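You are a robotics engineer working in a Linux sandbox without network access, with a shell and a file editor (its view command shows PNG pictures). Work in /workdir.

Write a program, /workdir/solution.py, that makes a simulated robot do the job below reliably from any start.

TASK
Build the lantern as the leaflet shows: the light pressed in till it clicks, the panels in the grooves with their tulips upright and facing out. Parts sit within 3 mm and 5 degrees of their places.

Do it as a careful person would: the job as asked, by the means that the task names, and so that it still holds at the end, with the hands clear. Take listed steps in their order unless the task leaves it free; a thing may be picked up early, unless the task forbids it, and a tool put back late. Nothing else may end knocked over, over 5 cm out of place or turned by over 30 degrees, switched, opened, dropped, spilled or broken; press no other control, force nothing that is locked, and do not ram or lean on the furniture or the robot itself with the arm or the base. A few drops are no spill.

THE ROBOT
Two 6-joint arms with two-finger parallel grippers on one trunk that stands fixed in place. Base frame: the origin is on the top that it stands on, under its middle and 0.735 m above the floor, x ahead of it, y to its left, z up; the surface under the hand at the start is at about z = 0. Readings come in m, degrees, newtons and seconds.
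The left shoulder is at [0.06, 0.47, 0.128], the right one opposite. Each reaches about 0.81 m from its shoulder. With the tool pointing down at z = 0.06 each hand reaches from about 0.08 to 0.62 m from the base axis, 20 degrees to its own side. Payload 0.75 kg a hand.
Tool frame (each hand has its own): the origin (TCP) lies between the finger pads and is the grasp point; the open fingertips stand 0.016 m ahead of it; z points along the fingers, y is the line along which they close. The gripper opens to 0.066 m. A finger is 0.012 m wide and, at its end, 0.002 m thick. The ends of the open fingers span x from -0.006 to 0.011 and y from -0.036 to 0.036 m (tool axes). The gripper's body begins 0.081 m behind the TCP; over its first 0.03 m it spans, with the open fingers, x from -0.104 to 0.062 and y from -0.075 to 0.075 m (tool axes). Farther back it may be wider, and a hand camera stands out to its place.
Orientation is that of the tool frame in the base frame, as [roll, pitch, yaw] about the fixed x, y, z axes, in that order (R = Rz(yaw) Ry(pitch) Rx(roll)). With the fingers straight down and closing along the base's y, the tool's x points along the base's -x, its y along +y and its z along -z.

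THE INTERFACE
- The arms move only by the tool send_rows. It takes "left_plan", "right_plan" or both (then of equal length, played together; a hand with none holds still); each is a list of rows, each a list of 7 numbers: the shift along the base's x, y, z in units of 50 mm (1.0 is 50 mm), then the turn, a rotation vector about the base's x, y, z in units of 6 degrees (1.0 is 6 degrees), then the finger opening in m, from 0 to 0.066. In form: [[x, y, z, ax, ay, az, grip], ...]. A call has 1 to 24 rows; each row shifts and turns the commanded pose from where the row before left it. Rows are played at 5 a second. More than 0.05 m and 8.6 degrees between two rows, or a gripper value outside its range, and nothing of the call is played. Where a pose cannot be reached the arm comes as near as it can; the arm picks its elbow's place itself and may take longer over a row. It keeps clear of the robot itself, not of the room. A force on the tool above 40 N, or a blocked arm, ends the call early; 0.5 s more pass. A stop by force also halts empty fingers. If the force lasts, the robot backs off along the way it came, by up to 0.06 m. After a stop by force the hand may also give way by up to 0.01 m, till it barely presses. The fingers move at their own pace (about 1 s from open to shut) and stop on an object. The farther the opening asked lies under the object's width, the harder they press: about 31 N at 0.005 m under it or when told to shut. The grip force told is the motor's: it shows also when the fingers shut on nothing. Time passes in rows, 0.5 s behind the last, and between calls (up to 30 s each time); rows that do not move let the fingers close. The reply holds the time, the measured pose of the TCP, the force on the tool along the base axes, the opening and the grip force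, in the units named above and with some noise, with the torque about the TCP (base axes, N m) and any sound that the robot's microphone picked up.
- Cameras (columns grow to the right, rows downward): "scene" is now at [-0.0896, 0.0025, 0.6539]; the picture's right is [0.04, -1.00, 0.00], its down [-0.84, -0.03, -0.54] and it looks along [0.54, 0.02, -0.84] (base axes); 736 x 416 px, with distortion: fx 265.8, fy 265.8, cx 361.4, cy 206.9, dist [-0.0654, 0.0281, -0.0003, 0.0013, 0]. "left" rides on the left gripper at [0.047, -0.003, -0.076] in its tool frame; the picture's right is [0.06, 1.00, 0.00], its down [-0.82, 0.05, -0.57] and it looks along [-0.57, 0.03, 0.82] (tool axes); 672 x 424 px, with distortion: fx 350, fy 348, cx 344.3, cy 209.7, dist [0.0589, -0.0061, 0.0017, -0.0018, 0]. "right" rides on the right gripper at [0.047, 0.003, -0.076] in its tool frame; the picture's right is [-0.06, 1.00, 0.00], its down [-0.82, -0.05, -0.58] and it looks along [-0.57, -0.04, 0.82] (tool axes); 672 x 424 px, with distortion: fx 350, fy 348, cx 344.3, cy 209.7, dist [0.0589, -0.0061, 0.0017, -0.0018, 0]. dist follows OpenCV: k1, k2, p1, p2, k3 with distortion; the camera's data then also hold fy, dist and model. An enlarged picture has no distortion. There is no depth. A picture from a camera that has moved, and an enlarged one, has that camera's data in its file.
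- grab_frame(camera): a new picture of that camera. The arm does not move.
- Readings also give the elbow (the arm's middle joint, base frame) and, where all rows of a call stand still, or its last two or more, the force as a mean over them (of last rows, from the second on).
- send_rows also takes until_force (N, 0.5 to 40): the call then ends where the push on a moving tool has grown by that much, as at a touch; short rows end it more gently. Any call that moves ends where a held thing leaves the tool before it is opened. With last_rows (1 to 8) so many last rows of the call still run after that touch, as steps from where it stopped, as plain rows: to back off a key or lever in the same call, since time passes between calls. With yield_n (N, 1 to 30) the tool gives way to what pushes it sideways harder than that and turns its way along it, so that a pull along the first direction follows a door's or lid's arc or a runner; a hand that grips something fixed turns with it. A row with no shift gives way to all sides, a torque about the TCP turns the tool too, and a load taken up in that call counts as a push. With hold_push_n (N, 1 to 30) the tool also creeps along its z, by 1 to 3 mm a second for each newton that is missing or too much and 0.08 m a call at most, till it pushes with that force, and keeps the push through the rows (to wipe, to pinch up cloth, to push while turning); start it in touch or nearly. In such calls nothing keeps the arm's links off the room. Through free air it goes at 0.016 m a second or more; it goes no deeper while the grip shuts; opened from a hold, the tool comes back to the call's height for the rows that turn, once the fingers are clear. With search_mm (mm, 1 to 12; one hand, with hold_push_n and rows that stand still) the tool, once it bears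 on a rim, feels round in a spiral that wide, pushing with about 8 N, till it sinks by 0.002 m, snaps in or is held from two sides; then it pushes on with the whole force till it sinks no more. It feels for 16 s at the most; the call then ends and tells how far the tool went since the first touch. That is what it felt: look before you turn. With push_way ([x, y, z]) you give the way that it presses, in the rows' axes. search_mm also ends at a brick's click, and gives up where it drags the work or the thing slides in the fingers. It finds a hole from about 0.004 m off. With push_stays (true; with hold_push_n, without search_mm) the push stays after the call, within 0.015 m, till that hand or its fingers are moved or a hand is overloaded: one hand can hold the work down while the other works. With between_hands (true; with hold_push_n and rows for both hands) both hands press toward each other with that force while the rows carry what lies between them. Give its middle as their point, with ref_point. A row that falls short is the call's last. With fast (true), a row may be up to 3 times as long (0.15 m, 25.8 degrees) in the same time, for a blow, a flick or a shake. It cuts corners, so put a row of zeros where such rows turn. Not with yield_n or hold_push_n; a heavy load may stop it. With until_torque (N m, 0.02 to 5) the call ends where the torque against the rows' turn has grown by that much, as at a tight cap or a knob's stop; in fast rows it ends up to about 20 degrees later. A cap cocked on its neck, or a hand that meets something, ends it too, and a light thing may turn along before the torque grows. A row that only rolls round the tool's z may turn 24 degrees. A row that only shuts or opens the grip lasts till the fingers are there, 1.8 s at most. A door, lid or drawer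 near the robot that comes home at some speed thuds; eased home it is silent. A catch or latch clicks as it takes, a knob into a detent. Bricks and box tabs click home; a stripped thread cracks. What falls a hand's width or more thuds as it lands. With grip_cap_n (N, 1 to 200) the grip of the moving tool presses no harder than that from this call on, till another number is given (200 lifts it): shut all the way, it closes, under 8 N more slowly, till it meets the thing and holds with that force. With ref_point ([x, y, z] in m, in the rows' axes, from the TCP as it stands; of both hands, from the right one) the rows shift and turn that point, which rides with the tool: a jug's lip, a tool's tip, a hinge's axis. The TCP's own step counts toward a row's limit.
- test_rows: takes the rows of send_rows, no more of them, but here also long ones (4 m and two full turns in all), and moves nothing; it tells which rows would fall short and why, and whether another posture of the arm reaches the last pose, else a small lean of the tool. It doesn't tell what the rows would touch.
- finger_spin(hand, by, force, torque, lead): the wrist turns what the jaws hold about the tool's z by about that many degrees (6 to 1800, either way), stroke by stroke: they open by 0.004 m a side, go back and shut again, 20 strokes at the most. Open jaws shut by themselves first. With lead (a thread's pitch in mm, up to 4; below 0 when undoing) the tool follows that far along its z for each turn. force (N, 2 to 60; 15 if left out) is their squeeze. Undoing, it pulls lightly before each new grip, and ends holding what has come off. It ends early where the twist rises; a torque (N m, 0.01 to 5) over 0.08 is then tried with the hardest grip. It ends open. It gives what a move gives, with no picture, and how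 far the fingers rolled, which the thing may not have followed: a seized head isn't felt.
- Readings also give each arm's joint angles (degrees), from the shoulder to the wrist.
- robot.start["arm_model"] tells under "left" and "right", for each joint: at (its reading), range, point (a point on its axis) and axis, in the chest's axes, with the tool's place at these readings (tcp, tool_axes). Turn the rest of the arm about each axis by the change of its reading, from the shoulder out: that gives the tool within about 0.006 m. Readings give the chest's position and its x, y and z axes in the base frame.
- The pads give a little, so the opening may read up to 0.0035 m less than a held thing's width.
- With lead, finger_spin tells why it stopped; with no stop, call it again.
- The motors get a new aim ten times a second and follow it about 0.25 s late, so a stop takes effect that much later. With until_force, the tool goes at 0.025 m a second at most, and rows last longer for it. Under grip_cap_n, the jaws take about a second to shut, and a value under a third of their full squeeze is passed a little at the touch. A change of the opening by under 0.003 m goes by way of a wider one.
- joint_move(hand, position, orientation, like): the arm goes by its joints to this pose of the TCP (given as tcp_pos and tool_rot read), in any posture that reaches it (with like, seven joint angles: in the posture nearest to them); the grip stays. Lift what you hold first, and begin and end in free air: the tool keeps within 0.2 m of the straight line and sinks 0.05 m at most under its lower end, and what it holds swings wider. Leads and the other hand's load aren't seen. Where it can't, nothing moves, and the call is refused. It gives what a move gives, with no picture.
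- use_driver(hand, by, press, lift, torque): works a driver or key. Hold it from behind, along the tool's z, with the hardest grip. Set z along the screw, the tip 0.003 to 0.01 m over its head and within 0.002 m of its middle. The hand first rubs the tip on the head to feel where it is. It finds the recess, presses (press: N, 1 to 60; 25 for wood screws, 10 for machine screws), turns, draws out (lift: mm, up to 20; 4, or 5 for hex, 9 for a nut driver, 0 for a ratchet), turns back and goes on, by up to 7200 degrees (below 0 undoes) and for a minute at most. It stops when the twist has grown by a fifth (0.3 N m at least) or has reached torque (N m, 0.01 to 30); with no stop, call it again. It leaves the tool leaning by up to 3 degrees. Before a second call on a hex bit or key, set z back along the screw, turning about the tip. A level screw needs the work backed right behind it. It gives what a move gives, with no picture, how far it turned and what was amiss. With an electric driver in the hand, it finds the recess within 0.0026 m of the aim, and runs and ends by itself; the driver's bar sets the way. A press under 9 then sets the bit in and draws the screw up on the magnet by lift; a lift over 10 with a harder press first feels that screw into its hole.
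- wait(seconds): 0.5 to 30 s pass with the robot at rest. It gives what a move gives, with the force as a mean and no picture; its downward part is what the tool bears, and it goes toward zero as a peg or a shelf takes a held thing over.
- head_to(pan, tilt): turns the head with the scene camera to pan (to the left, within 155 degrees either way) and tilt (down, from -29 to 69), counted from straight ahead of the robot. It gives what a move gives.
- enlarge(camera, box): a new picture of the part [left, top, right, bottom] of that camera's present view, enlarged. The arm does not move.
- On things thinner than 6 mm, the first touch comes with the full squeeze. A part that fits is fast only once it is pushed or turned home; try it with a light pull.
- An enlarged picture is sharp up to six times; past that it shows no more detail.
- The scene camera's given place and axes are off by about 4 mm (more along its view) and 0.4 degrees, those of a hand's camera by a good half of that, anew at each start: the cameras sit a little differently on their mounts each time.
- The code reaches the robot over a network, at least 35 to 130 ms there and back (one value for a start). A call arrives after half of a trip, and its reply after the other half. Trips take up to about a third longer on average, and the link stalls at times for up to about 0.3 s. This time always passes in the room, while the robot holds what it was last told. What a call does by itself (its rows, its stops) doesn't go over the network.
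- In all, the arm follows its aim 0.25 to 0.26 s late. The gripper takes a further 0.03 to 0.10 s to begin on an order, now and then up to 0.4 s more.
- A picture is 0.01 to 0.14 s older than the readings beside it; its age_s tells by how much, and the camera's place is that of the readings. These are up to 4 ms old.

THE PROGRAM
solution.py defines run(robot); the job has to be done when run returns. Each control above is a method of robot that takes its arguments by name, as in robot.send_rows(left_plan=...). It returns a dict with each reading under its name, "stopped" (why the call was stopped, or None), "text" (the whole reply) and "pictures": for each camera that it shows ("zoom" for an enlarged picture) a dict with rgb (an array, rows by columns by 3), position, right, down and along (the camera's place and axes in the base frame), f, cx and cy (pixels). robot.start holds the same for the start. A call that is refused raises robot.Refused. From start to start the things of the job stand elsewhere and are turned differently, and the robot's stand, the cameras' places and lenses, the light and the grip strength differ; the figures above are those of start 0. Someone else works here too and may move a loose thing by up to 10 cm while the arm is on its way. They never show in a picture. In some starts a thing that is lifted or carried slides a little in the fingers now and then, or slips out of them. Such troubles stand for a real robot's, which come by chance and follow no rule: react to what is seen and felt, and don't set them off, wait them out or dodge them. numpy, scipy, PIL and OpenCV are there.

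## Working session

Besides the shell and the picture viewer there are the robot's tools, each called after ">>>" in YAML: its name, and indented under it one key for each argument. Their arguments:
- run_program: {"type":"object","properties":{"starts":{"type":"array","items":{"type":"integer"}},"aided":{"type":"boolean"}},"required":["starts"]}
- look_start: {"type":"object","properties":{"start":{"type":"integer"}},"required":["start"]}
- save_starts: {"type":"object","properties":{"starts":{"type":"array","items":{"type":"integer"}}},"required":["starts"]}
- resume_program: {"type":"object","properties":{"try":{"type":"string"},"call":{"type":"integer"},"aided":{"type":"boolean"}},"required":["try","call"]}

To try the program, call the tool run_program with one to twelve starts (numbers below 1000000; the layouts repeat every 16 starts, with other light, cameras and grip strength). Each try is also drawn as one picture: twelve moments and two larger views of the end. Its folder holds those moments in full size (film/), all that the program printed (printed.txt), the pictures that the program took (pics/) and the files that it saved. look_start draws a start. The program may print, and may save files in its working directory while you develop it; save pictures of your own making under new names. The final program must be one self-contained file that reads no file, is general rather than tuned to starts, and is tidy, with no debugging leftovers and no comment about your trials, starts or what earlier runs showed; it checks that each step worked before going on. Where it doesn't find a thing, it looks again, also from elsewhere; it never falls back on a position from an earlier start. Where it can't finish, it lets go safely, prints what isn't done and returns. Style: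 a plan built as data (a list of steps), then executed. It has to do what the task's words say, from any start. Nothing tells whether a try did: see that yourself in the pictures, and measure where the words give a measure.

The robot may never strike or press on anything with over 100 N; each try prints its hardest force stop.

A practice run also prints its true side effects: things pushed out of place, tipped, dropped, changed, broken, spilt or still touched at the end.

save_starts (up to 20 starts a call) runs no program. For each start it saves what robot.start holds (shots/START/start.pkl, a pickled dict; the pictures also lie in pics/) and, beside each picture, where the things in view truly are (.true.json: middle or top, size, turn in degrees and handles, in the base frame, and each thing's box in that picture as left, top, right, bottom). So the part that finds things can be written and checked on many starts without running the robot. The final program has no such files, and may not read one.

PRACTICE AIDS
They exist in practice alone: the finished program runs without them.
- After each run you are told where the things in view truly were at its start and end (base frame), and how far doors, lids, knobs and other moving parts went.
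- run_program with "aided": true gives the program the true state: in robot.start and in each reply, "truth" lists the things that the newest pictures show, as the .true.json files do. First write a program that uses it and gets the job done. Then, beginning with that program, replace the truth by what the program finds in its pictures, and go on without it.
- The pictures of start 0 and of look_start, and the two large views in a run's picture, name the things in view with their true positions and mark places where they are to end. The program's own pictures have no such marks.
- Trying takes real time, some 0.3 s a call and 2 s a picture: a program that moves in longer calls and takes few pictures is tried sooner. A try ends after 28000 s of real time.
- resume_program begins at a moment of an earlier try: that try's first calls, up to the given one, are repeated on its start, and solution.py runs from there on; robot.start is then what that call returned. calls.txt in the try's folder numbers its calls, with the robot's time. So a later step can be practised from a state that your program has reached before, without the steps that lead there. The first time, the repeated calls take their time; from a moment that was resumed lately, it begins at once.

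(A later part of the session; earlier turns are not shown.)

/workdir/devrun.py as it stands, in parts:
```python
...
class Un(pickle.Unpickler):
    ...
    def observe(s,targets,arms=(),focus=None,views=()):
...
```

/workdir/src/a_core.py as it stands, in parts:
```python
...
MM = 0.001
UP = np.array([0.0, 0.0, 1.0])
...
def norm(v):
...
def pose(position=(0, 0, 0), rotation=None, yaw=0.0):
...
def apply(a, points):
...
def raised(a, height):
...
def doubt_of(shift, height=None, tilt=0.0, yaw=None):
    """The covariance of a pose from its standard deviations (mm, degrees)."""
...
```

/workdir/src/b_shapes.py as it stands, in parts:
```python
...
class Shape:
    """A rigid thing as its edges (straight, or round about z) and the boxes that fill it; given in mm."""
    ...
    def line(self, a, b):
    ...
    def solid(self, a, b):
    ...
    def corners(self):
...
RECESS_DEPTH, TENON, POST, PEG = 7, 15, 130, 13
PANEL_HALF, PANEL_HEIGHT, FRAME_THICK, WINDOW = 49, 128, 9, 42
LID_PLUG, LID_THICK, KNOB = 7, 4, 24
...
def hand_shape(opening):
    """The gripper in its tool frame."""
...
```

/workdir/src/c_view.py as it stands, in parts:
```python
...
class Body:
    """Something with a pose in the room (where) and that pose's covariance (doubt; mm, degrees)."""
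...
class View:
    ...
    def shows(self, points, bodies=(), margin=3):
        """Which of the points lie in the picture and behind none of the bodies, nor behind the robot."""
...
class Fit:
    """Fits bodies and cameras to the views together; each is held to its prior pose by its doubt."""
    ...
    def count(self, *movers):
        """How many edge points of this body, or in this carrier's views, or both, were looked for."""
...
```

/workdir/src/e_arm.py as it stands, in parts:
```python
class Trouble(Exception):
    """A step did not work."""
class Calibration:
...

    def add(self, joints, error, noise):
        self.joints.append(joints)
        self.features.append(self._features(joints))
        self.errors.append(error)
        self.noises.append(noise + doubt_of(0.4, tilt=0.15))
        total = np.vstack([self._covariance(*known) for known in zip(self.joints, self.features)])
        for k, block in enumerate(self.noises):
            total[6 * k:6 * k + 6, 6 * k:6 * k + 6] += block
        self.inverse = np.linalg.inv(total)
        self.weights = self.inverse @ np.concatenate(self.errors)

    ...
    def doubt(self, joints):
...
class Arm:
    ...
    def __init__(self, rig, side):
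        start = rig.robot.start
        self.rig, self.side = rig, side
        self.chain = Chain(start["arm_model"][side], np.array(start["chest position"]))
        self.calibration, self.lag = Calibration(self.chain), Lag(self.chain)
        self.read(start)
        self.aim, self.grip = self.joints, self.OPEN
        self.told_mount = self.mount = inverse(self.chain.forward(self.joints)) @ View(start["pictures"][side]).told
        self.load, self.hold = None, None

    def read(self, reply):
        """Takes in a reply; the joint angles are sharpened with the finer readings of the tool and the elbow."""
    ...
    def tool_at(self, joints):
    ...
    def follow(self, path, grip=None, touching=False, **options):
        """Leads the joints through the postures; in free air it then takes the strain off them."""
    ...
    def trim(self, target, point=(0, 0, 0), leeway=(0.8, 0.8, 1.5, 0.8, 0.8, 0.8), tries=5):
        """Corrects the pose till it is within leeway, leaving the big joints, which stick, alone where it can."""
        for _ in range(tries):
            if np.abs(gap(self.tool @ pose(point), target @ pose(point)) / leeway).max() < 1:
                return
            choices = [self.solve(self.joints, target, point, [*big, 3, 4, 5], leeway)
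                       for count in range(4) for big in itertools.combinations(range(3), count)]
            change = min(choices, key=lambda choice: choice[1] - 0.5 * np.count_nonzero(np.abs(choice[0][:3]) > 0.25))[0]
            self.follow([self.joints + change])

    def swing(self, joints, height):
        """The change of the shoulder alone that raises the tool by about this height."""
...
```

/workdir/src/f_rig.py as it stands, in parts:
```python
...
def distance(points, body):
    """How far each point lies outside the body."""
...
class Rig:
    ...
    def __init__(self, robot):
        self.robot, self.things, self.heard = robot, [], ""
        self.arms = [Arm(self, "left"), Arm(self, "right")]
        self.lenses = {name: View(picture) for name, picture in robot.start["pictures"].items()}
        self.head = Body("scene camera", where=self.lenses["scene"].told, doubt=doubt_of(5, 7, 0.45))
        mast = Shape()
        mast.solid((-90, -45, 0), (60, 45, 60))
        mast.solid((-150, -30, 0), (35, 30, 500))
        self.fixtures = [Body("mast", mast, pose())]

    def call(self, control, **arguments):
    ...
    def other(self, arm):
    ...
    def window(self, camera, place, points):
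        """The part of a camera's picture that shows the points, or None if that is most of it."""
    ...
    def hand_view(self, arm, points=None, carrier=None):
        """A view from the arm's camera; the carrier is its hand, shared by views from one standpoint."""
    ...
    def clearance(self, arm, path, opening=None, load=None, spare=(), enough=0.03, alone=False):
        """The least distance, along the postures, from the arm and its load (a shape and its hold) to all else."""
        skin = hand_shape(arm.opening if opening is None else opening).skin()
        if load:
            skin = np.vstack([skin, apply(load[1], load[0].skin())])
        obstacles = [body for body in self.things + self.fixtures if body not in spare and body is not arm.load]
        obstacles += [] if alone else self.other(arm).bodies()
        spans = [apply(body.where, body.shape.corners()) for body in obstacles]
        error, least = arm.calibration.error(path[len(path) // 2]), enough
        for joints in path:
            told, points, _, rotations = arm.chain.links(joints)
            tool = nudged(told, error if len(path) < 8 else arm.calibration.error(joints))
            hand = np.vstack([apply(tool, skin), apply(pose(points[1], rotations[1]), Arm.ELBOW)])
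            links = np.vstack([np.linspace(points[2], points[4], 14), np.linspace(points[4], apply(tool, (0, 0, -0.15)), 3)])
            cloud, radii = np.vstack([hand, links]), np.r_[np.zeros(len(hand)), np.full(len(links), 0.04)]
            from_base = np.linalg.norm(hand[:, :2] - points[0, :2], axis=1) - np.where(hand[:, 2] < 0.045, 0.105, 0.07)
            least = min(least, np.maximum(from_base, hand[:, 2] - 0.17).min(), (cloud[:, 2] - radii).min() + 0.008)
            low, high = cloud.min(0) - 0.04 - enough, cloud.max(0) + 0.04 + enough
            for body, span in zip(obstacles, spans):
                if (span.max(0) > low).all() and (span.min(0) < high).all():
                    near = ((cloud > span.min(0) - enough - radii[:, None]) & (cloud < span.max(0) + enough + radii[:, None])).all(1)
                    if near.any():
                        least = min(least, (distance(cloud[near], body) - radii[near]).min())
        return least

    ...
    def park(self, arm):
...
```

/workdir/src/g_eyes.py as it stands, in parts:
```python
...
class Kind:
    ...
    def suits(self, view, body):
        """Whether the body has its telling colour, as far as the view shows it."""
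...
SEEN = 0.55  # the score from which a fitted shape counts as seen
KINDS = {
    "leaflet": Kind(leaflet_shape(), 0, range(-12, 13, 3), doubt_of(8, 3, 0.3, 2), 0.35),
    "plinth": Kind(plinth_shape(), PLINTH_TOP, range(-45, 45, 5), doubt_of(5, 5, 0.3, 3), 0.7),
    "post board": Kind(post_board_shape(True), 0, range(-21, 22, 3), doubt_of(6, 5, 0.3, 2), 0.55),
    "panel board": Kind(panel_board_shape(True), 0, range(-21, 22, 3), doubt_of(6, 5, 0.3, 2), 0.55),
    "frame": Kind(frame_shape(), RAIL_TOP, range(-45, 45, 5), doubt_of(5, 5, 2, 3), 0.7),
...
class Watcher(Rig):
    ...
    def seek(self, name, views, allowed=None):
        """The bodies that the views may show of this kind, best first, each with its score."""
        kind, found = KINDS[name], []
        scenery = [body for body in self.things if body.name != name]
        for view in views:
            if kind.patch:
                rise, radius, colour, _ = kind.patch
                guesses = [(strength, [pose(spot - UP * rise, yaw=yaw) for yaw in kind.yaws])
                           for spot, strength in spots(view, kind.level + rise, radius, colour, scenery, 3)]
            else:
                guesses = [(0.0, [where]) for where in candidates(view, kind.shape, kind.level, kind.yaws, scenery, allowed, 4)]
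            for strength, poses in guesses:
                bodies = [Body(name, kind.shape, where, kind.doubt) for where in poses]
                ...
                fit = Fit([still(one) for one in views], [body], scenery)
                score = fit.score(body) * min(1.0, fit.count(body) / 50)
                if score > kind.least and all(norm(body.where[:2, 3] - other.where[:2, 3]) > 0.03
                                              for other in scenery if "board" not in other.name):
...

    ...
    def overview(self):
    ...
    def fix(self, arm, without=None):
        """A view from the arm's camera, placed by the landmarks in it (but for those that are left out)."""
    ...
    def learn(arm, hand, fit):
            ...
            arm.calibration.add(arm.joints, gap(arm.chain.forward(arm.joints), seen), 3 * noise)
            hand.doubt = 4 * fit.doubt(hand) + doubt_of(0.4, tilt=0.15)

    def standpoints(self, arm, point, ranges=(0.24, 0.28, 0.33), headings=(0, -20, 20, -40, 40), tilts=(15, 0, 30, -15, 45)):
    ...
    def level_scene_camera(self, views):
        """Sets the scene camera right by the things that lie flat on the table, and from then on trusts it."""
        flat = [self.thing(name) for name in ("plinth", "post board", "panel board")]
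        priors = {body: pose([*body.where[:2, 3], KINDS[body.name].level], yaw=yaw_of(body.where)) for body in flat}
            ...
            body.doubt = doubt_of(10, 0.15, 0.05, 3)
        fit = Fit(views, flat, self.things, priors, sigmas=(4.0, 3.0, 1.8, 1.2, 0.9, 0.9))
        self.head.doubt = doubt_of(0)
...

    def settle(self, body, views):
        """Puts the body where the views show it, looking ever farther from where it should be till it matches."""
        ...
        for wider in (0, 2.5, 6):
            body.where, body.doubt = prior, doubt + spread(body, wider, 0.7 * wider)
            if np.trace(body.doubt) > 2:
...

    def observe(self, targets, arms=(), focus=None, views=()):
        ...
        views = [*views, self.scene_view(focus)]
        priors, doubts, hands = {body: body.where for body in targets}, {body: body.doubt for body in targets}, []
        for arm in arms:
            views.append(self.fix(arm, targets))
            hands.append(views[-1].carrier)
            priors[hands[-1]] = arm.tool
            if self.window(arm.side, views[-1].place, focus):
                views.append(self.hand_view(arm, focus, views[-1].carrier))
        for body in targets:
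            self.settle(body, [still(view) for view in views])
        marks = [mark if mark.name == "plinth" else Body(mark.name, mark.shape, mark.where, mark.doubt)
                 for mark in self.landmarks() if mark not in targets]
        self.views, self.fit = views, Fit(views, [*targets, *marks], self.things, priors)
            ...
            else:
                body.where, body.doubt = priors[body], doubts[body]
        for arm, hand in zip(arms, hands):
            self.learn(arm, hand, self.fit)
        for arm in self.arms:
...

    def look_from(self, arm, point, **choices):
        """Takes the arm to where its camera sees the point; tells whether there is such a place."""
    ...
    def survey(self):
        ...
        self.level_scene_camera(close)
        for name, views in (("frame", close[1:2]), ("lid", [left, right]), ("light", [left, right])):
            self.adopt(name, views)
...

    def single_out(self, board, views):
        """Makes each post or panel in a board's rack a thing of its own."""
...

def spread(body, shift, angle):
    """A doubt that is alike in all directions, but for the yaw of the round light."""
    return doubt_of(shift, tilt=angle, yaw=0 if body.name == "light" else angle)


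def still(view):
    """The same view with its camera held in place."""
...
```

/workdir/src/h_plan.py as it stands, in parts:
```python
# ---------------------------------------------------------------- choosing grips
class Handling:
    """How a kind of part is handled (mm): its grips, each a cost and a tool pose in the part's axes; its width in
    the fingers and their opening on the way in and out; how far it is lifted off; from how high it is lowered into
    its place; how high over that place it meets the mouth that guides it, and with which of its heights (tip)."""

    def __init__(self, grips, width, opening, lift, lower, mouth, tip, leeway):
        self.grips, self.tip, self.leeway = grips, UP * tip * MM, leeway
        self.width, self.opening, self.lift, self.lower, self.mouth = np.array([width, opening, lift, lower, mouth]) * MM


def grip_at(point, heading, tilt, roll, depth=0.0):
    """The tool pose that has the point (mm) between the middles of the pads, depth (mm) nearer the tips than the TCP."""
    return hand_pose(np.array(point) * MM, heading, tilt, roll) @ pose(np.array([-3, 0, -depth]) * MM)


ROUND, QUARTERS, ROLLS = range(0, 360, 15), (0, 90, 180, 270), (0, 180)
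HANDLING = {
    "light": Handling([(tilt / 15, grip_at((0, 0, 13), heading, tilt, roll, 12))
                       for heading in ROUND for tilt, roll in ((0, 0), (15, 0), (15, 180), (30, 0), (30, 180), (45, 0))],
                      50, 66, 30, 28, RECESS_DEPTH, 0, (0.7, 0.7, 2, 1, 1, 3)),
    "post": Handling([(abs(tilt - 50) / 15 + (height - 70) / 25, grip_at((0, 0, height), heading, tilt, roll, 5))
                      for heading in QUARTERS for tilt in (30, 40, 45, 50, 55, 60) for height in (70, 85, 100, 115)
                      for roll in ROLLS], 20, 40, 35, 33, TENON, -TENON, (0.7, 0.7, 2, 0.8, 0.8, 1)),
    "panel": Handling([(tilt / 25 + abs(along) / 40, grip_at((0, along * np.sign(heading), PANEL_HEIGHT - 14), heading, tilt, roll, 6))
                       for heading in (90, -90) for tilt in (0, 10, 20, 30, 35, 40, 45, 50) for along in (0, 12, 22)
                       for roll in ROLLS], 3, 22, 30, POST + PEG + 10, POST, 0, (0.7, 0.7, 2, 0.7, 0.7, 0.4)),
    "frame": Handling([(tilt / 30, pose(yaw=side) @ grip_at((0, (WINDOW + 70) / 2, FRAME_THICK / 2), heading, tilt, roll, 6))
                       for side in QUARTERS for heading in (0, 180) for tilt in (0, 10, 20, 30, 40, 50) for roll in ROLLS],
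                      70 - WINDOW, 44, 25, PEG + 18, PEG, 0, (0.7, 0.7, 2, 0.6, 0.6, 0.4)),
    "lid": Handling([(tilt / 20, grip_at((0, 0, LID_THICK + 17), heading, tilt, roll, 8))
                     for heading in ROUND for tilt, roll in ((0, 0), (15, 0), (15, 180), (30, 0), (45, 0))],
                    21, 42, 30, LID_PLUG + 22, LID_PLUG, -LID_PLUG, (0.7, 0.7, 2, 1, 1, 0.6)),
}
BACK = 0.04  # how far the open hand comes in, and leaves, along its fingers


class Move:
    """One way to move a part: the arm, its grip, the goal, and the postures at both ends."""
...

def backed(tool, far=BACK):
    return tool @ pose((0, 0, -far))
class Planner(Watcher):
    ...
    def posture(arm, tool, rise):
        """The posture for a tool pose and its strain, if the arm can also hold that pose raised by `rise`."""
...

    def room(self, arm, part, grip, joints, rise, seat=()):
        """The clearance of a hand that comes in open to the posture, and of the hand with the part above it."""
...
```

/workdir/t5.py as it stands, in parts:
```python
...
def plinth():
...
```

```bash
cd /workdir && python3 - <<'E'
def sub(p,*pairs):
    s=open(p).read()
    for a,b in pairs:
        assert s.count(a)==1,(p,a,s.count(a));s=s.replace(a,b)
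    open(p,'w').write(s)
open('ed.py','w').write('''def sub(p,*pairs):
    p='/workdir/src/'+p+'.py';s=open(p).read()
    for a,b in pairs:
        assert s.count(a)==1,(p,a,s.count(a));s=s.replace(a,b)
    open(p,'w').write(s)
def between(p,a,b,new):
    p='/workdir/src/'+p+'.py';s=open(p).read();assert s.count(a)==1,(a,s.count(a))
    i=s.index(a);j=s.index(b,i+len(a)) if b else len(s);open(p,'w').write(s[:i]+new+s[j:])
''')
from ed import *
sub('e_arm',('''    def add(self, joints, error, noise):
''','''    def add(self, joints, error, noise):
        """Takes in a fix, in place of earlier ones from the same posture."""
        keep = [np.abs(known - joints).max() > 2.5 for known in self.joints]
        for values in (self.joints, self.features, self.errors, self.noises):
            values[:] = itertools.compress(values, keep)
'''),
("        self.load, self.hold = None, None\n","        self.load = self.hold = None  # the part in the fingers, and its pose in the tool's axes\n        self.standpoint = None  # the posture of the last fix, and the hand as it was seen there\n"),
('''                return
            choices =''','''                break
            choices ='''),
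('''            self.follow([self.joints + change])
''','''            self.follow([self.joints + change])
        return norm(apply(self.tool, point) - apply(target, point))
'''),
("leaving the big joints, which stick, alone where it can.\"\"\"","leaving the big joints, which stick, alone where it can;\n        returns how far the point is still off.\"\"\""))
sub('f_rig',('''        mast = Shape()
        mast.solid((-90, -45, 0), (60, 45, 60))
        mast.solid((-150, -30, 0), (35, 30, 500))
        self.fixtures = [Body("mast", mast, pose())]
''','''        mast, foot = Shape(), Shape()
        mast.solid((-90, -45, 0), (60, 45, 60))
        mast.solid((-150, -30, 0), (35, 30, 500))
        foot.solid((-100, -58, 0), (100, 58, 21))
        foot.solid((-70, -41, 0), (70, 41, 170))
        self.fixtures = [Body("mast", mast, pose())] + [Body("foot", foot, pose(arm.chain.shoulder * [1, 1, 0], yaw=yaw))
                                                        for arm in self.arms for yaw in (0, 60, 120)]
'''),
('''            from_base = np.linalg.norm(hand[:, :2] - points[0, :2], axis=1) - np.where(hand[:, 2] < 0.045, 0.105, 0.07)
            least = min(least, np.maximum(from_base, hand[:, 2] - 0.17).min(), (cloud[:, 2] - radii).min() + 0.008)
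''','''            least = min(least, (cloud[:, 2] - radii).min() + 0.008)
'''))
sub('g_eyes',
('''        kind, found = KINDS[name], []
        scenery = [body for body in self.things if body.name != name]
''','''        kind, scenery, found = KINDS[name], self.things, []
'''),
("min(1.0, fit.count(body) / 50)\n                if score","min(1.0, fit.count(body) / 30)\n                if score"),
('''        for arm in arms:
            views.append(self.fix(arm, targets))
            hands.append(views[-1].carrier)
            priors[hands[-1]] = arm.tool
            if self.window(arm.side, views[-1].place, focus):
                views.append(self.hand_view(arm, focus, views[-1].carrier))
''','''        for arm in arms:
            if arm.standpoint and np.abs(arm.standpoint[0] - arm.joints).max() < 0.06:
                views.append(self.hand_view(arm, focus, arm.standpoint[1]))
                continue
            views.append(self.fix(arm, targets))
            hands[arm] = views[-1].carrier
            priors[hands[arm]] = arm.tool
            if self.window(arm.side, views[-1].place, focus):
                views.append(self.hand_view(arm, focus, hands[arm]))
'''),
("{body: body.doubt for body in targets}, []","{body: body.doubt for body in targets}, {}"),
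("        for arm, hand in zip(arms, hands):\n","        for arm, hand in hands.items():\n"),
("            hand.doubt = 4 * fit.doubt(hand) + doubt_of(0.4, tilt=0.15)\n","            hand.doubt, arm.standpoint = 4 * fit.doubt(hand) + doubt_of(0.4, tilt=0.15), (arm.joints, hand)\n"),
("doubt + spread(body, wider, 0.7 * wider)","doubt + self.play_of(body, wider)"),
('''    def settle(self''','''    def play_of(self, body, size):
        """The doubt that comes of the body having moved by about this size (mm, degrees), in the ways that it can."""
        if body.name in BASES:
            return doubt_of(size, 0, 0, 0.5 * size)
        for arm in self.arms:
            if arm.load is body:
                across, closing, along = arm.tool[:3, :3].T
                lever = (body.where[:3, 3] - arm.tool[:3, 3]) / MM
                slides = size * np.array([[*across, 0, 0, 0], [*along, 0, 0, 0], [*np.cross(closing, lever) * np.radians(1), *closing]])
                return slides.T @ slides + doubt_of(min(size, 2.0), tilt=min(0.6 * size, 1.5))
        return doubt_of(size, tilt=0.7 * size, yaw=0 if body.name == "light" else None)

    def settle(self'''),
('''def spread(body, shift, angle):
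    """A doubt that is alike in all directions, but for the yaw of the round light."""
    return doubt_of(shift, tilt=angle, yaw=0 if body.name == "light" else angle)


''',''),
("KINDS = {",'BASES = ("plinth", "post board", "panel board")\nKINDS = {'),
('for name in ("plinth", "post board", "panel board")]','for name in BASES]'),
("        fit = Fit(views, flat, self","        Fit(views, flat, self"),
)
between('g_eyes','''        for name, views in (("frame", close[1:2])''','''    def single_out''','''        loose = [self.adopt("frame", close[1:2]), self.adopt("lid", [left, right]), self.adopt("light", [left, right])]
        for arm, board in zip(self.arms, (post_board, panel_board)):
            outward, views = np.sign(arm.chain.shoulder[1]), []
            for share, ranges, headings in ((0.5, (0.33, 0.3, 0.27), (30 * outward, 0)), (1.0, (0.26, 0.22, 0.3), (0, 20, -20)),
                                            (0.0, (0.33, 0.3, 0.36), (0, -20 * outward, 20 * outward))):
                point = (1 - share) * board.where[:3, 3] + share * plinth.where[:3, 3]
                if self.look_from(arm, point + (share == 0) * np.array([-0.04, 0, 0.05]), ranges=ranges, headings=headings):
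                    views.append(self.fix(arm))
            self.park(arm)
            self.single_out(board, views)
        for name, body in zip(("frame", "lid", "light"), loose):
            if body is None or not self.confirm(body):
                self.find(name, panel_board.where[:3, 3])

    def look_at(self, point):
        """Takes the nearer hand that can see the point from above to where it does; returns its arm, or None."""
        for arm in sorted(self.arms, key=lambda one: norm(one.chain.shoulder - point)):
            self.park(self.other(arm))
            if not arm.load and self.look_from(arm, point, ranges=(0.22, 0.26, 0.31), tilts=(20, 5, 35, -15, 50)):
                return arm
        return None

    def confirm(self, body):
        """Looks at a loose thing from close by, and forgets it if it is not there; tells whether it is."""
        arm = self.look_at(apply(body.where, body.shape.corners().mean(0)))
        body.doubt = body.doubt + self.play_of(body, 1.5)
        if self.observe([body], [arm] if arm else [])[0] < SEEN:
            self.things.remove(body)
        return body in self.things

    def adopt(self, name, views, arms=()):
        """Seeks one more loose thing of a kind in the views and checks it in enlarged ones; returns it, or None."""
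        for _, body in self.seek(name, views)[:3]:
            self.things.append(body)
            if self.observe([body], arms)[0] > KINDS[name].least and all(KINDS[name].suits(view, body) for view in views):
                return body
            self.things.remove(body)
        return None

    def find(self, name, near):
        """Looks for a loose thing with the scene camera, then with the hands, first where that camera can't see."""
        for arm in self.arms:
            self.park(arm)
        views = self.overview()
        body = self.adopt(name, views)
        if body and self.confirm(body):
            return body
        grid = np.array(list(itertools.product(np.arange(0.08, 0.75, 0.025), np.arange(-0.7, 0.7, 0.025), [0.03])))
        hope = np.all([distance(grid, other) > 0 for other in self.things + self.fixtures], axis=0)
        hope = hope * np.exp(-np.linalg.norm(grid - near, axis=1) / 0.2)
        close = np.exp(-0.5 * (np.linalg.norm(grid - grid[:, None], axis=2) / 0.05) ** 2)
        for _ in range(14):
            hope *= np.where(np.any([view.shows(grid, self.things, 25) for view in views], axis=0), 0.15, 1)
            best = (close @ hope * (hope > 0)).argmax()
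            hope *= 1 - 0.7 * close[best]
            arm = self.look_at(grid[best])
            if arm:
                views = [self.fix(arm)]
                body = self.adopt(name, views, [arm])
                if body and self.confirm(body):
                    return body
        raise Trouble(f"the {name} is nowhere to be seen")

''')
open('src/h_plan.py','w').write(open('src/h_plan.py').read())
between('h_plan','class Handling:','def grip_at','''class Handling:
    """How a kind of part is handled (mm): its grips, each a cost and a tool pose in the part's axes; its width in
    the fingers; their opening on the way in and out; the height of the end that goes in first (tip); and the
    leeway with which that end has to be aimed (mm, degrees)."""

    def __init__(self, grips, width, opening, tip, leeway):
        self.grips, self.width, self.opening, self.tip, self.leeway = grips, width * MM, opening * MM, UP * tip * MM, leeway

    def fills(self, opening):
        """Whether shut fingers that stand this far apart have such a part between them."""
        return max(0.8 * MM, self.width - 5 * MM) < opening < self.width + 2.5 * MM


''')
between('h_plan','ROUND, QUARTERS','BACK = ','''ROUND, QUARTERS, ROLLS = range(0, 360, 15), (0, 90, 180, 270), (0, 180)
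HANDLING = {
    "light": Handling([(tilt / 15, grip_at((0, 0, 13), heading, tilt, roll, 12))
                       for heading in ROUND for tilt in (0, 10, 20, 30, 42) for roll in ROLLS[:1 + (tilt > 0)]],
                      50, 66, 0, (0.7, 0.7, 2, 1, 1, 3)),
    "post": Handling([(abs(tilt - 50) / 15 + (height - 70) / 25, grip_at((0, 0, height), heading, tilt, roll, 5))
                      for heading in QUARTERS for tilt in (30, 40, 45, 50, 55, 60) for height in (70, 85, 100, 115)
                      for roll in ROLLS], 20, 40, -TENON, (0.7, 0.7, 2, 0.8, 0.8, 1)),
    "panel": Handling([(tilt / 25 + abs(along) / 40, grip_at((0, along * np.sign(heading), PANEL_HEIGHT - 14), heading, tilt, roll, 6))
                       for heading in (90, -90) for tilt in (0, 10, 20, 30, 35, 40, 45, 50) for along in (0, 12, 22)
                       for roll in ROLLS], 3, 22, 0, (0.7, 0.7, 2, 0.7, 0.7, 0.4)),
    "frame": Handling([(tilt / 30, pose(yaw=side) @ grip_at((0, (WINDOW + 70) / 2, FRAME_THICK / 2), heading, tilt, roll, 6))
                       for side in QUARTERS for heading in (0, 180) for tilt in (0, 10, 20, 30, 40, 50) for roll in ROLLS],
                      70 - WINDOW, 44, 0, (0.7, 0.7, 2, 0.6, 0.6, 0.4)),
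    "lid": Handling([(tilt / 20, grip_at((0, 0, LID_THICK + 17), heading, tilt, roll, 8))
                     for heading in ROUND for tilt, roll in ((0, 0), (15, 0), (15, 180), (30, 0), (45, 0))],
                    21, 42, -LID_PLUG, (0.7, 0.7, 2, 1, 1, 0.6)),
}
OVER = 0.022  # how far a part is held over the mouth of its seat
''')
between('h_plan','class Move:','def backed','''class Seat:
    """A place for a part: the poses, in the axes of a base, that all make it, and how deep the part sinks into it."""

    def __init__(self, base, places, depth):
        self.base, self.places, self.depth = base, places, depth


class Move:
    """One way to move a part: the arm, its grip, the place in the seat, and the postures at both ends."""

    def __init__(self, cost, part, arm, grip, place, start, end):
        self.cost, self.part, self.arm, self.grip, self.place, self.start, self.end = cost, part, arm, grip, place, start, end


''')
between('h_plan','    def room(self','','''    def room(self, arm, part, grip, joints, rise, spare=()):
        """The clearance of a hand that comes in open to the posture, and of the hand with the part above it."""
        handling, tool = HANDLING[part.name], arm.tool_at(joints)
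        inward, upward = arm.line(joints, backed(tool)), arm.line(joints, raised(tool, rise))
        if inward is None or upward is None:
            return -1.0
        return min(self.clearance(arm, [joints, *inward], handling.opening, spare=[part, *spare], enough=0.012, alone=True),
                   self.clearance(arm, upward, handling.width, spare=[part, *spare], enough=0.012, alone=True))

    def sunk(self, part):
        """How far the part has to rise to be free of all that it stands in."""
        skin = apply(part.where, part.shape.skin())
        others = [body for body in self.things if body is not part and distance(skin, body).min() < 0.03]
        for rise in np.arange(0, 0.17, 0.002):
            if all(distance(skin + UP * (rise + 0.006), body).min() > 0.005 for body in others):
                break
        return rise

    def moves(self, part, seat):
        """The ways to take the part from where it is to the seat, cheapest first."""
        handling, options = HANDLING[part.name], []
        lift, lower = self.sunk(part) + OVER, seat.depth + OVER
        body = Body(part.name, part.shape, np.eye(4))
        skin = hand_shape(handling.opening).skin()
        for arm, (cost, grip) in itertools.product(self.arms, handling.grips):
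            start, strain = self.posture(arm, part.where @ grip, lift)
            if start is not None and distance(apply(grip, skin[skin[:, 2] < -0.06]), body).min() > 0.008:
                for place in seat.places:
                    end, more = self.posture(arm, seat.base.where @ place @ grip, lower)
                    if end is not None:
                        options.append(Move(cost + 0.5 * strain + more, part, arm, grip, place, start, end))
        rooms, ready = {}, []
        for move in sorted(options, key=lambda option: option.cost):
            while ready and ready[0].cost < move.cost:
                yield ready.pop(0)
            if id(move.start) not in rooms:
                rooms[id(move.start)] = self.room(move.arm, part, move.grip, move.start, lift)
            room = rooms[id(move.start)]
            if room > 1.5 * MM:
                room = min(room, self.room(move.arm, part, move.grip, move.end, lower))
            if room > 1.5 * MM:
                move.cost += (0.012 / room - 1) * 0.9
                ready = sorted(ready + [move], key=lambda option: option.cost)
        yield from ready

''')
E
grep -n "def room" -A3 src/h_plan.py; cat t9.py | head -5
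```

```text
from dev import *
ims=[]
for t in sys.argv[1:]:
    R=Replay(t);f=glob.glob(R.d+'/state_*.pkl')[0];n=int(f.split('_')[-1][:-4]);rig=undump(open(f,'rb').read(),R)
    pic=lambda k:list(R.reply(k)['pictures'].values())[0]Traceback (most recent call last):
  File "<stdin>", line 162, in <module>
  File "/workdir/ed.py", line 7, in between
    p='/workdir/src/'+p+'.py';s=open(p).read();assert s.count(a)==1,(a,s.count(a))
                                                      ^^^^^^^^^^^^^
AssertionError: ('class Handling:', 0)
```

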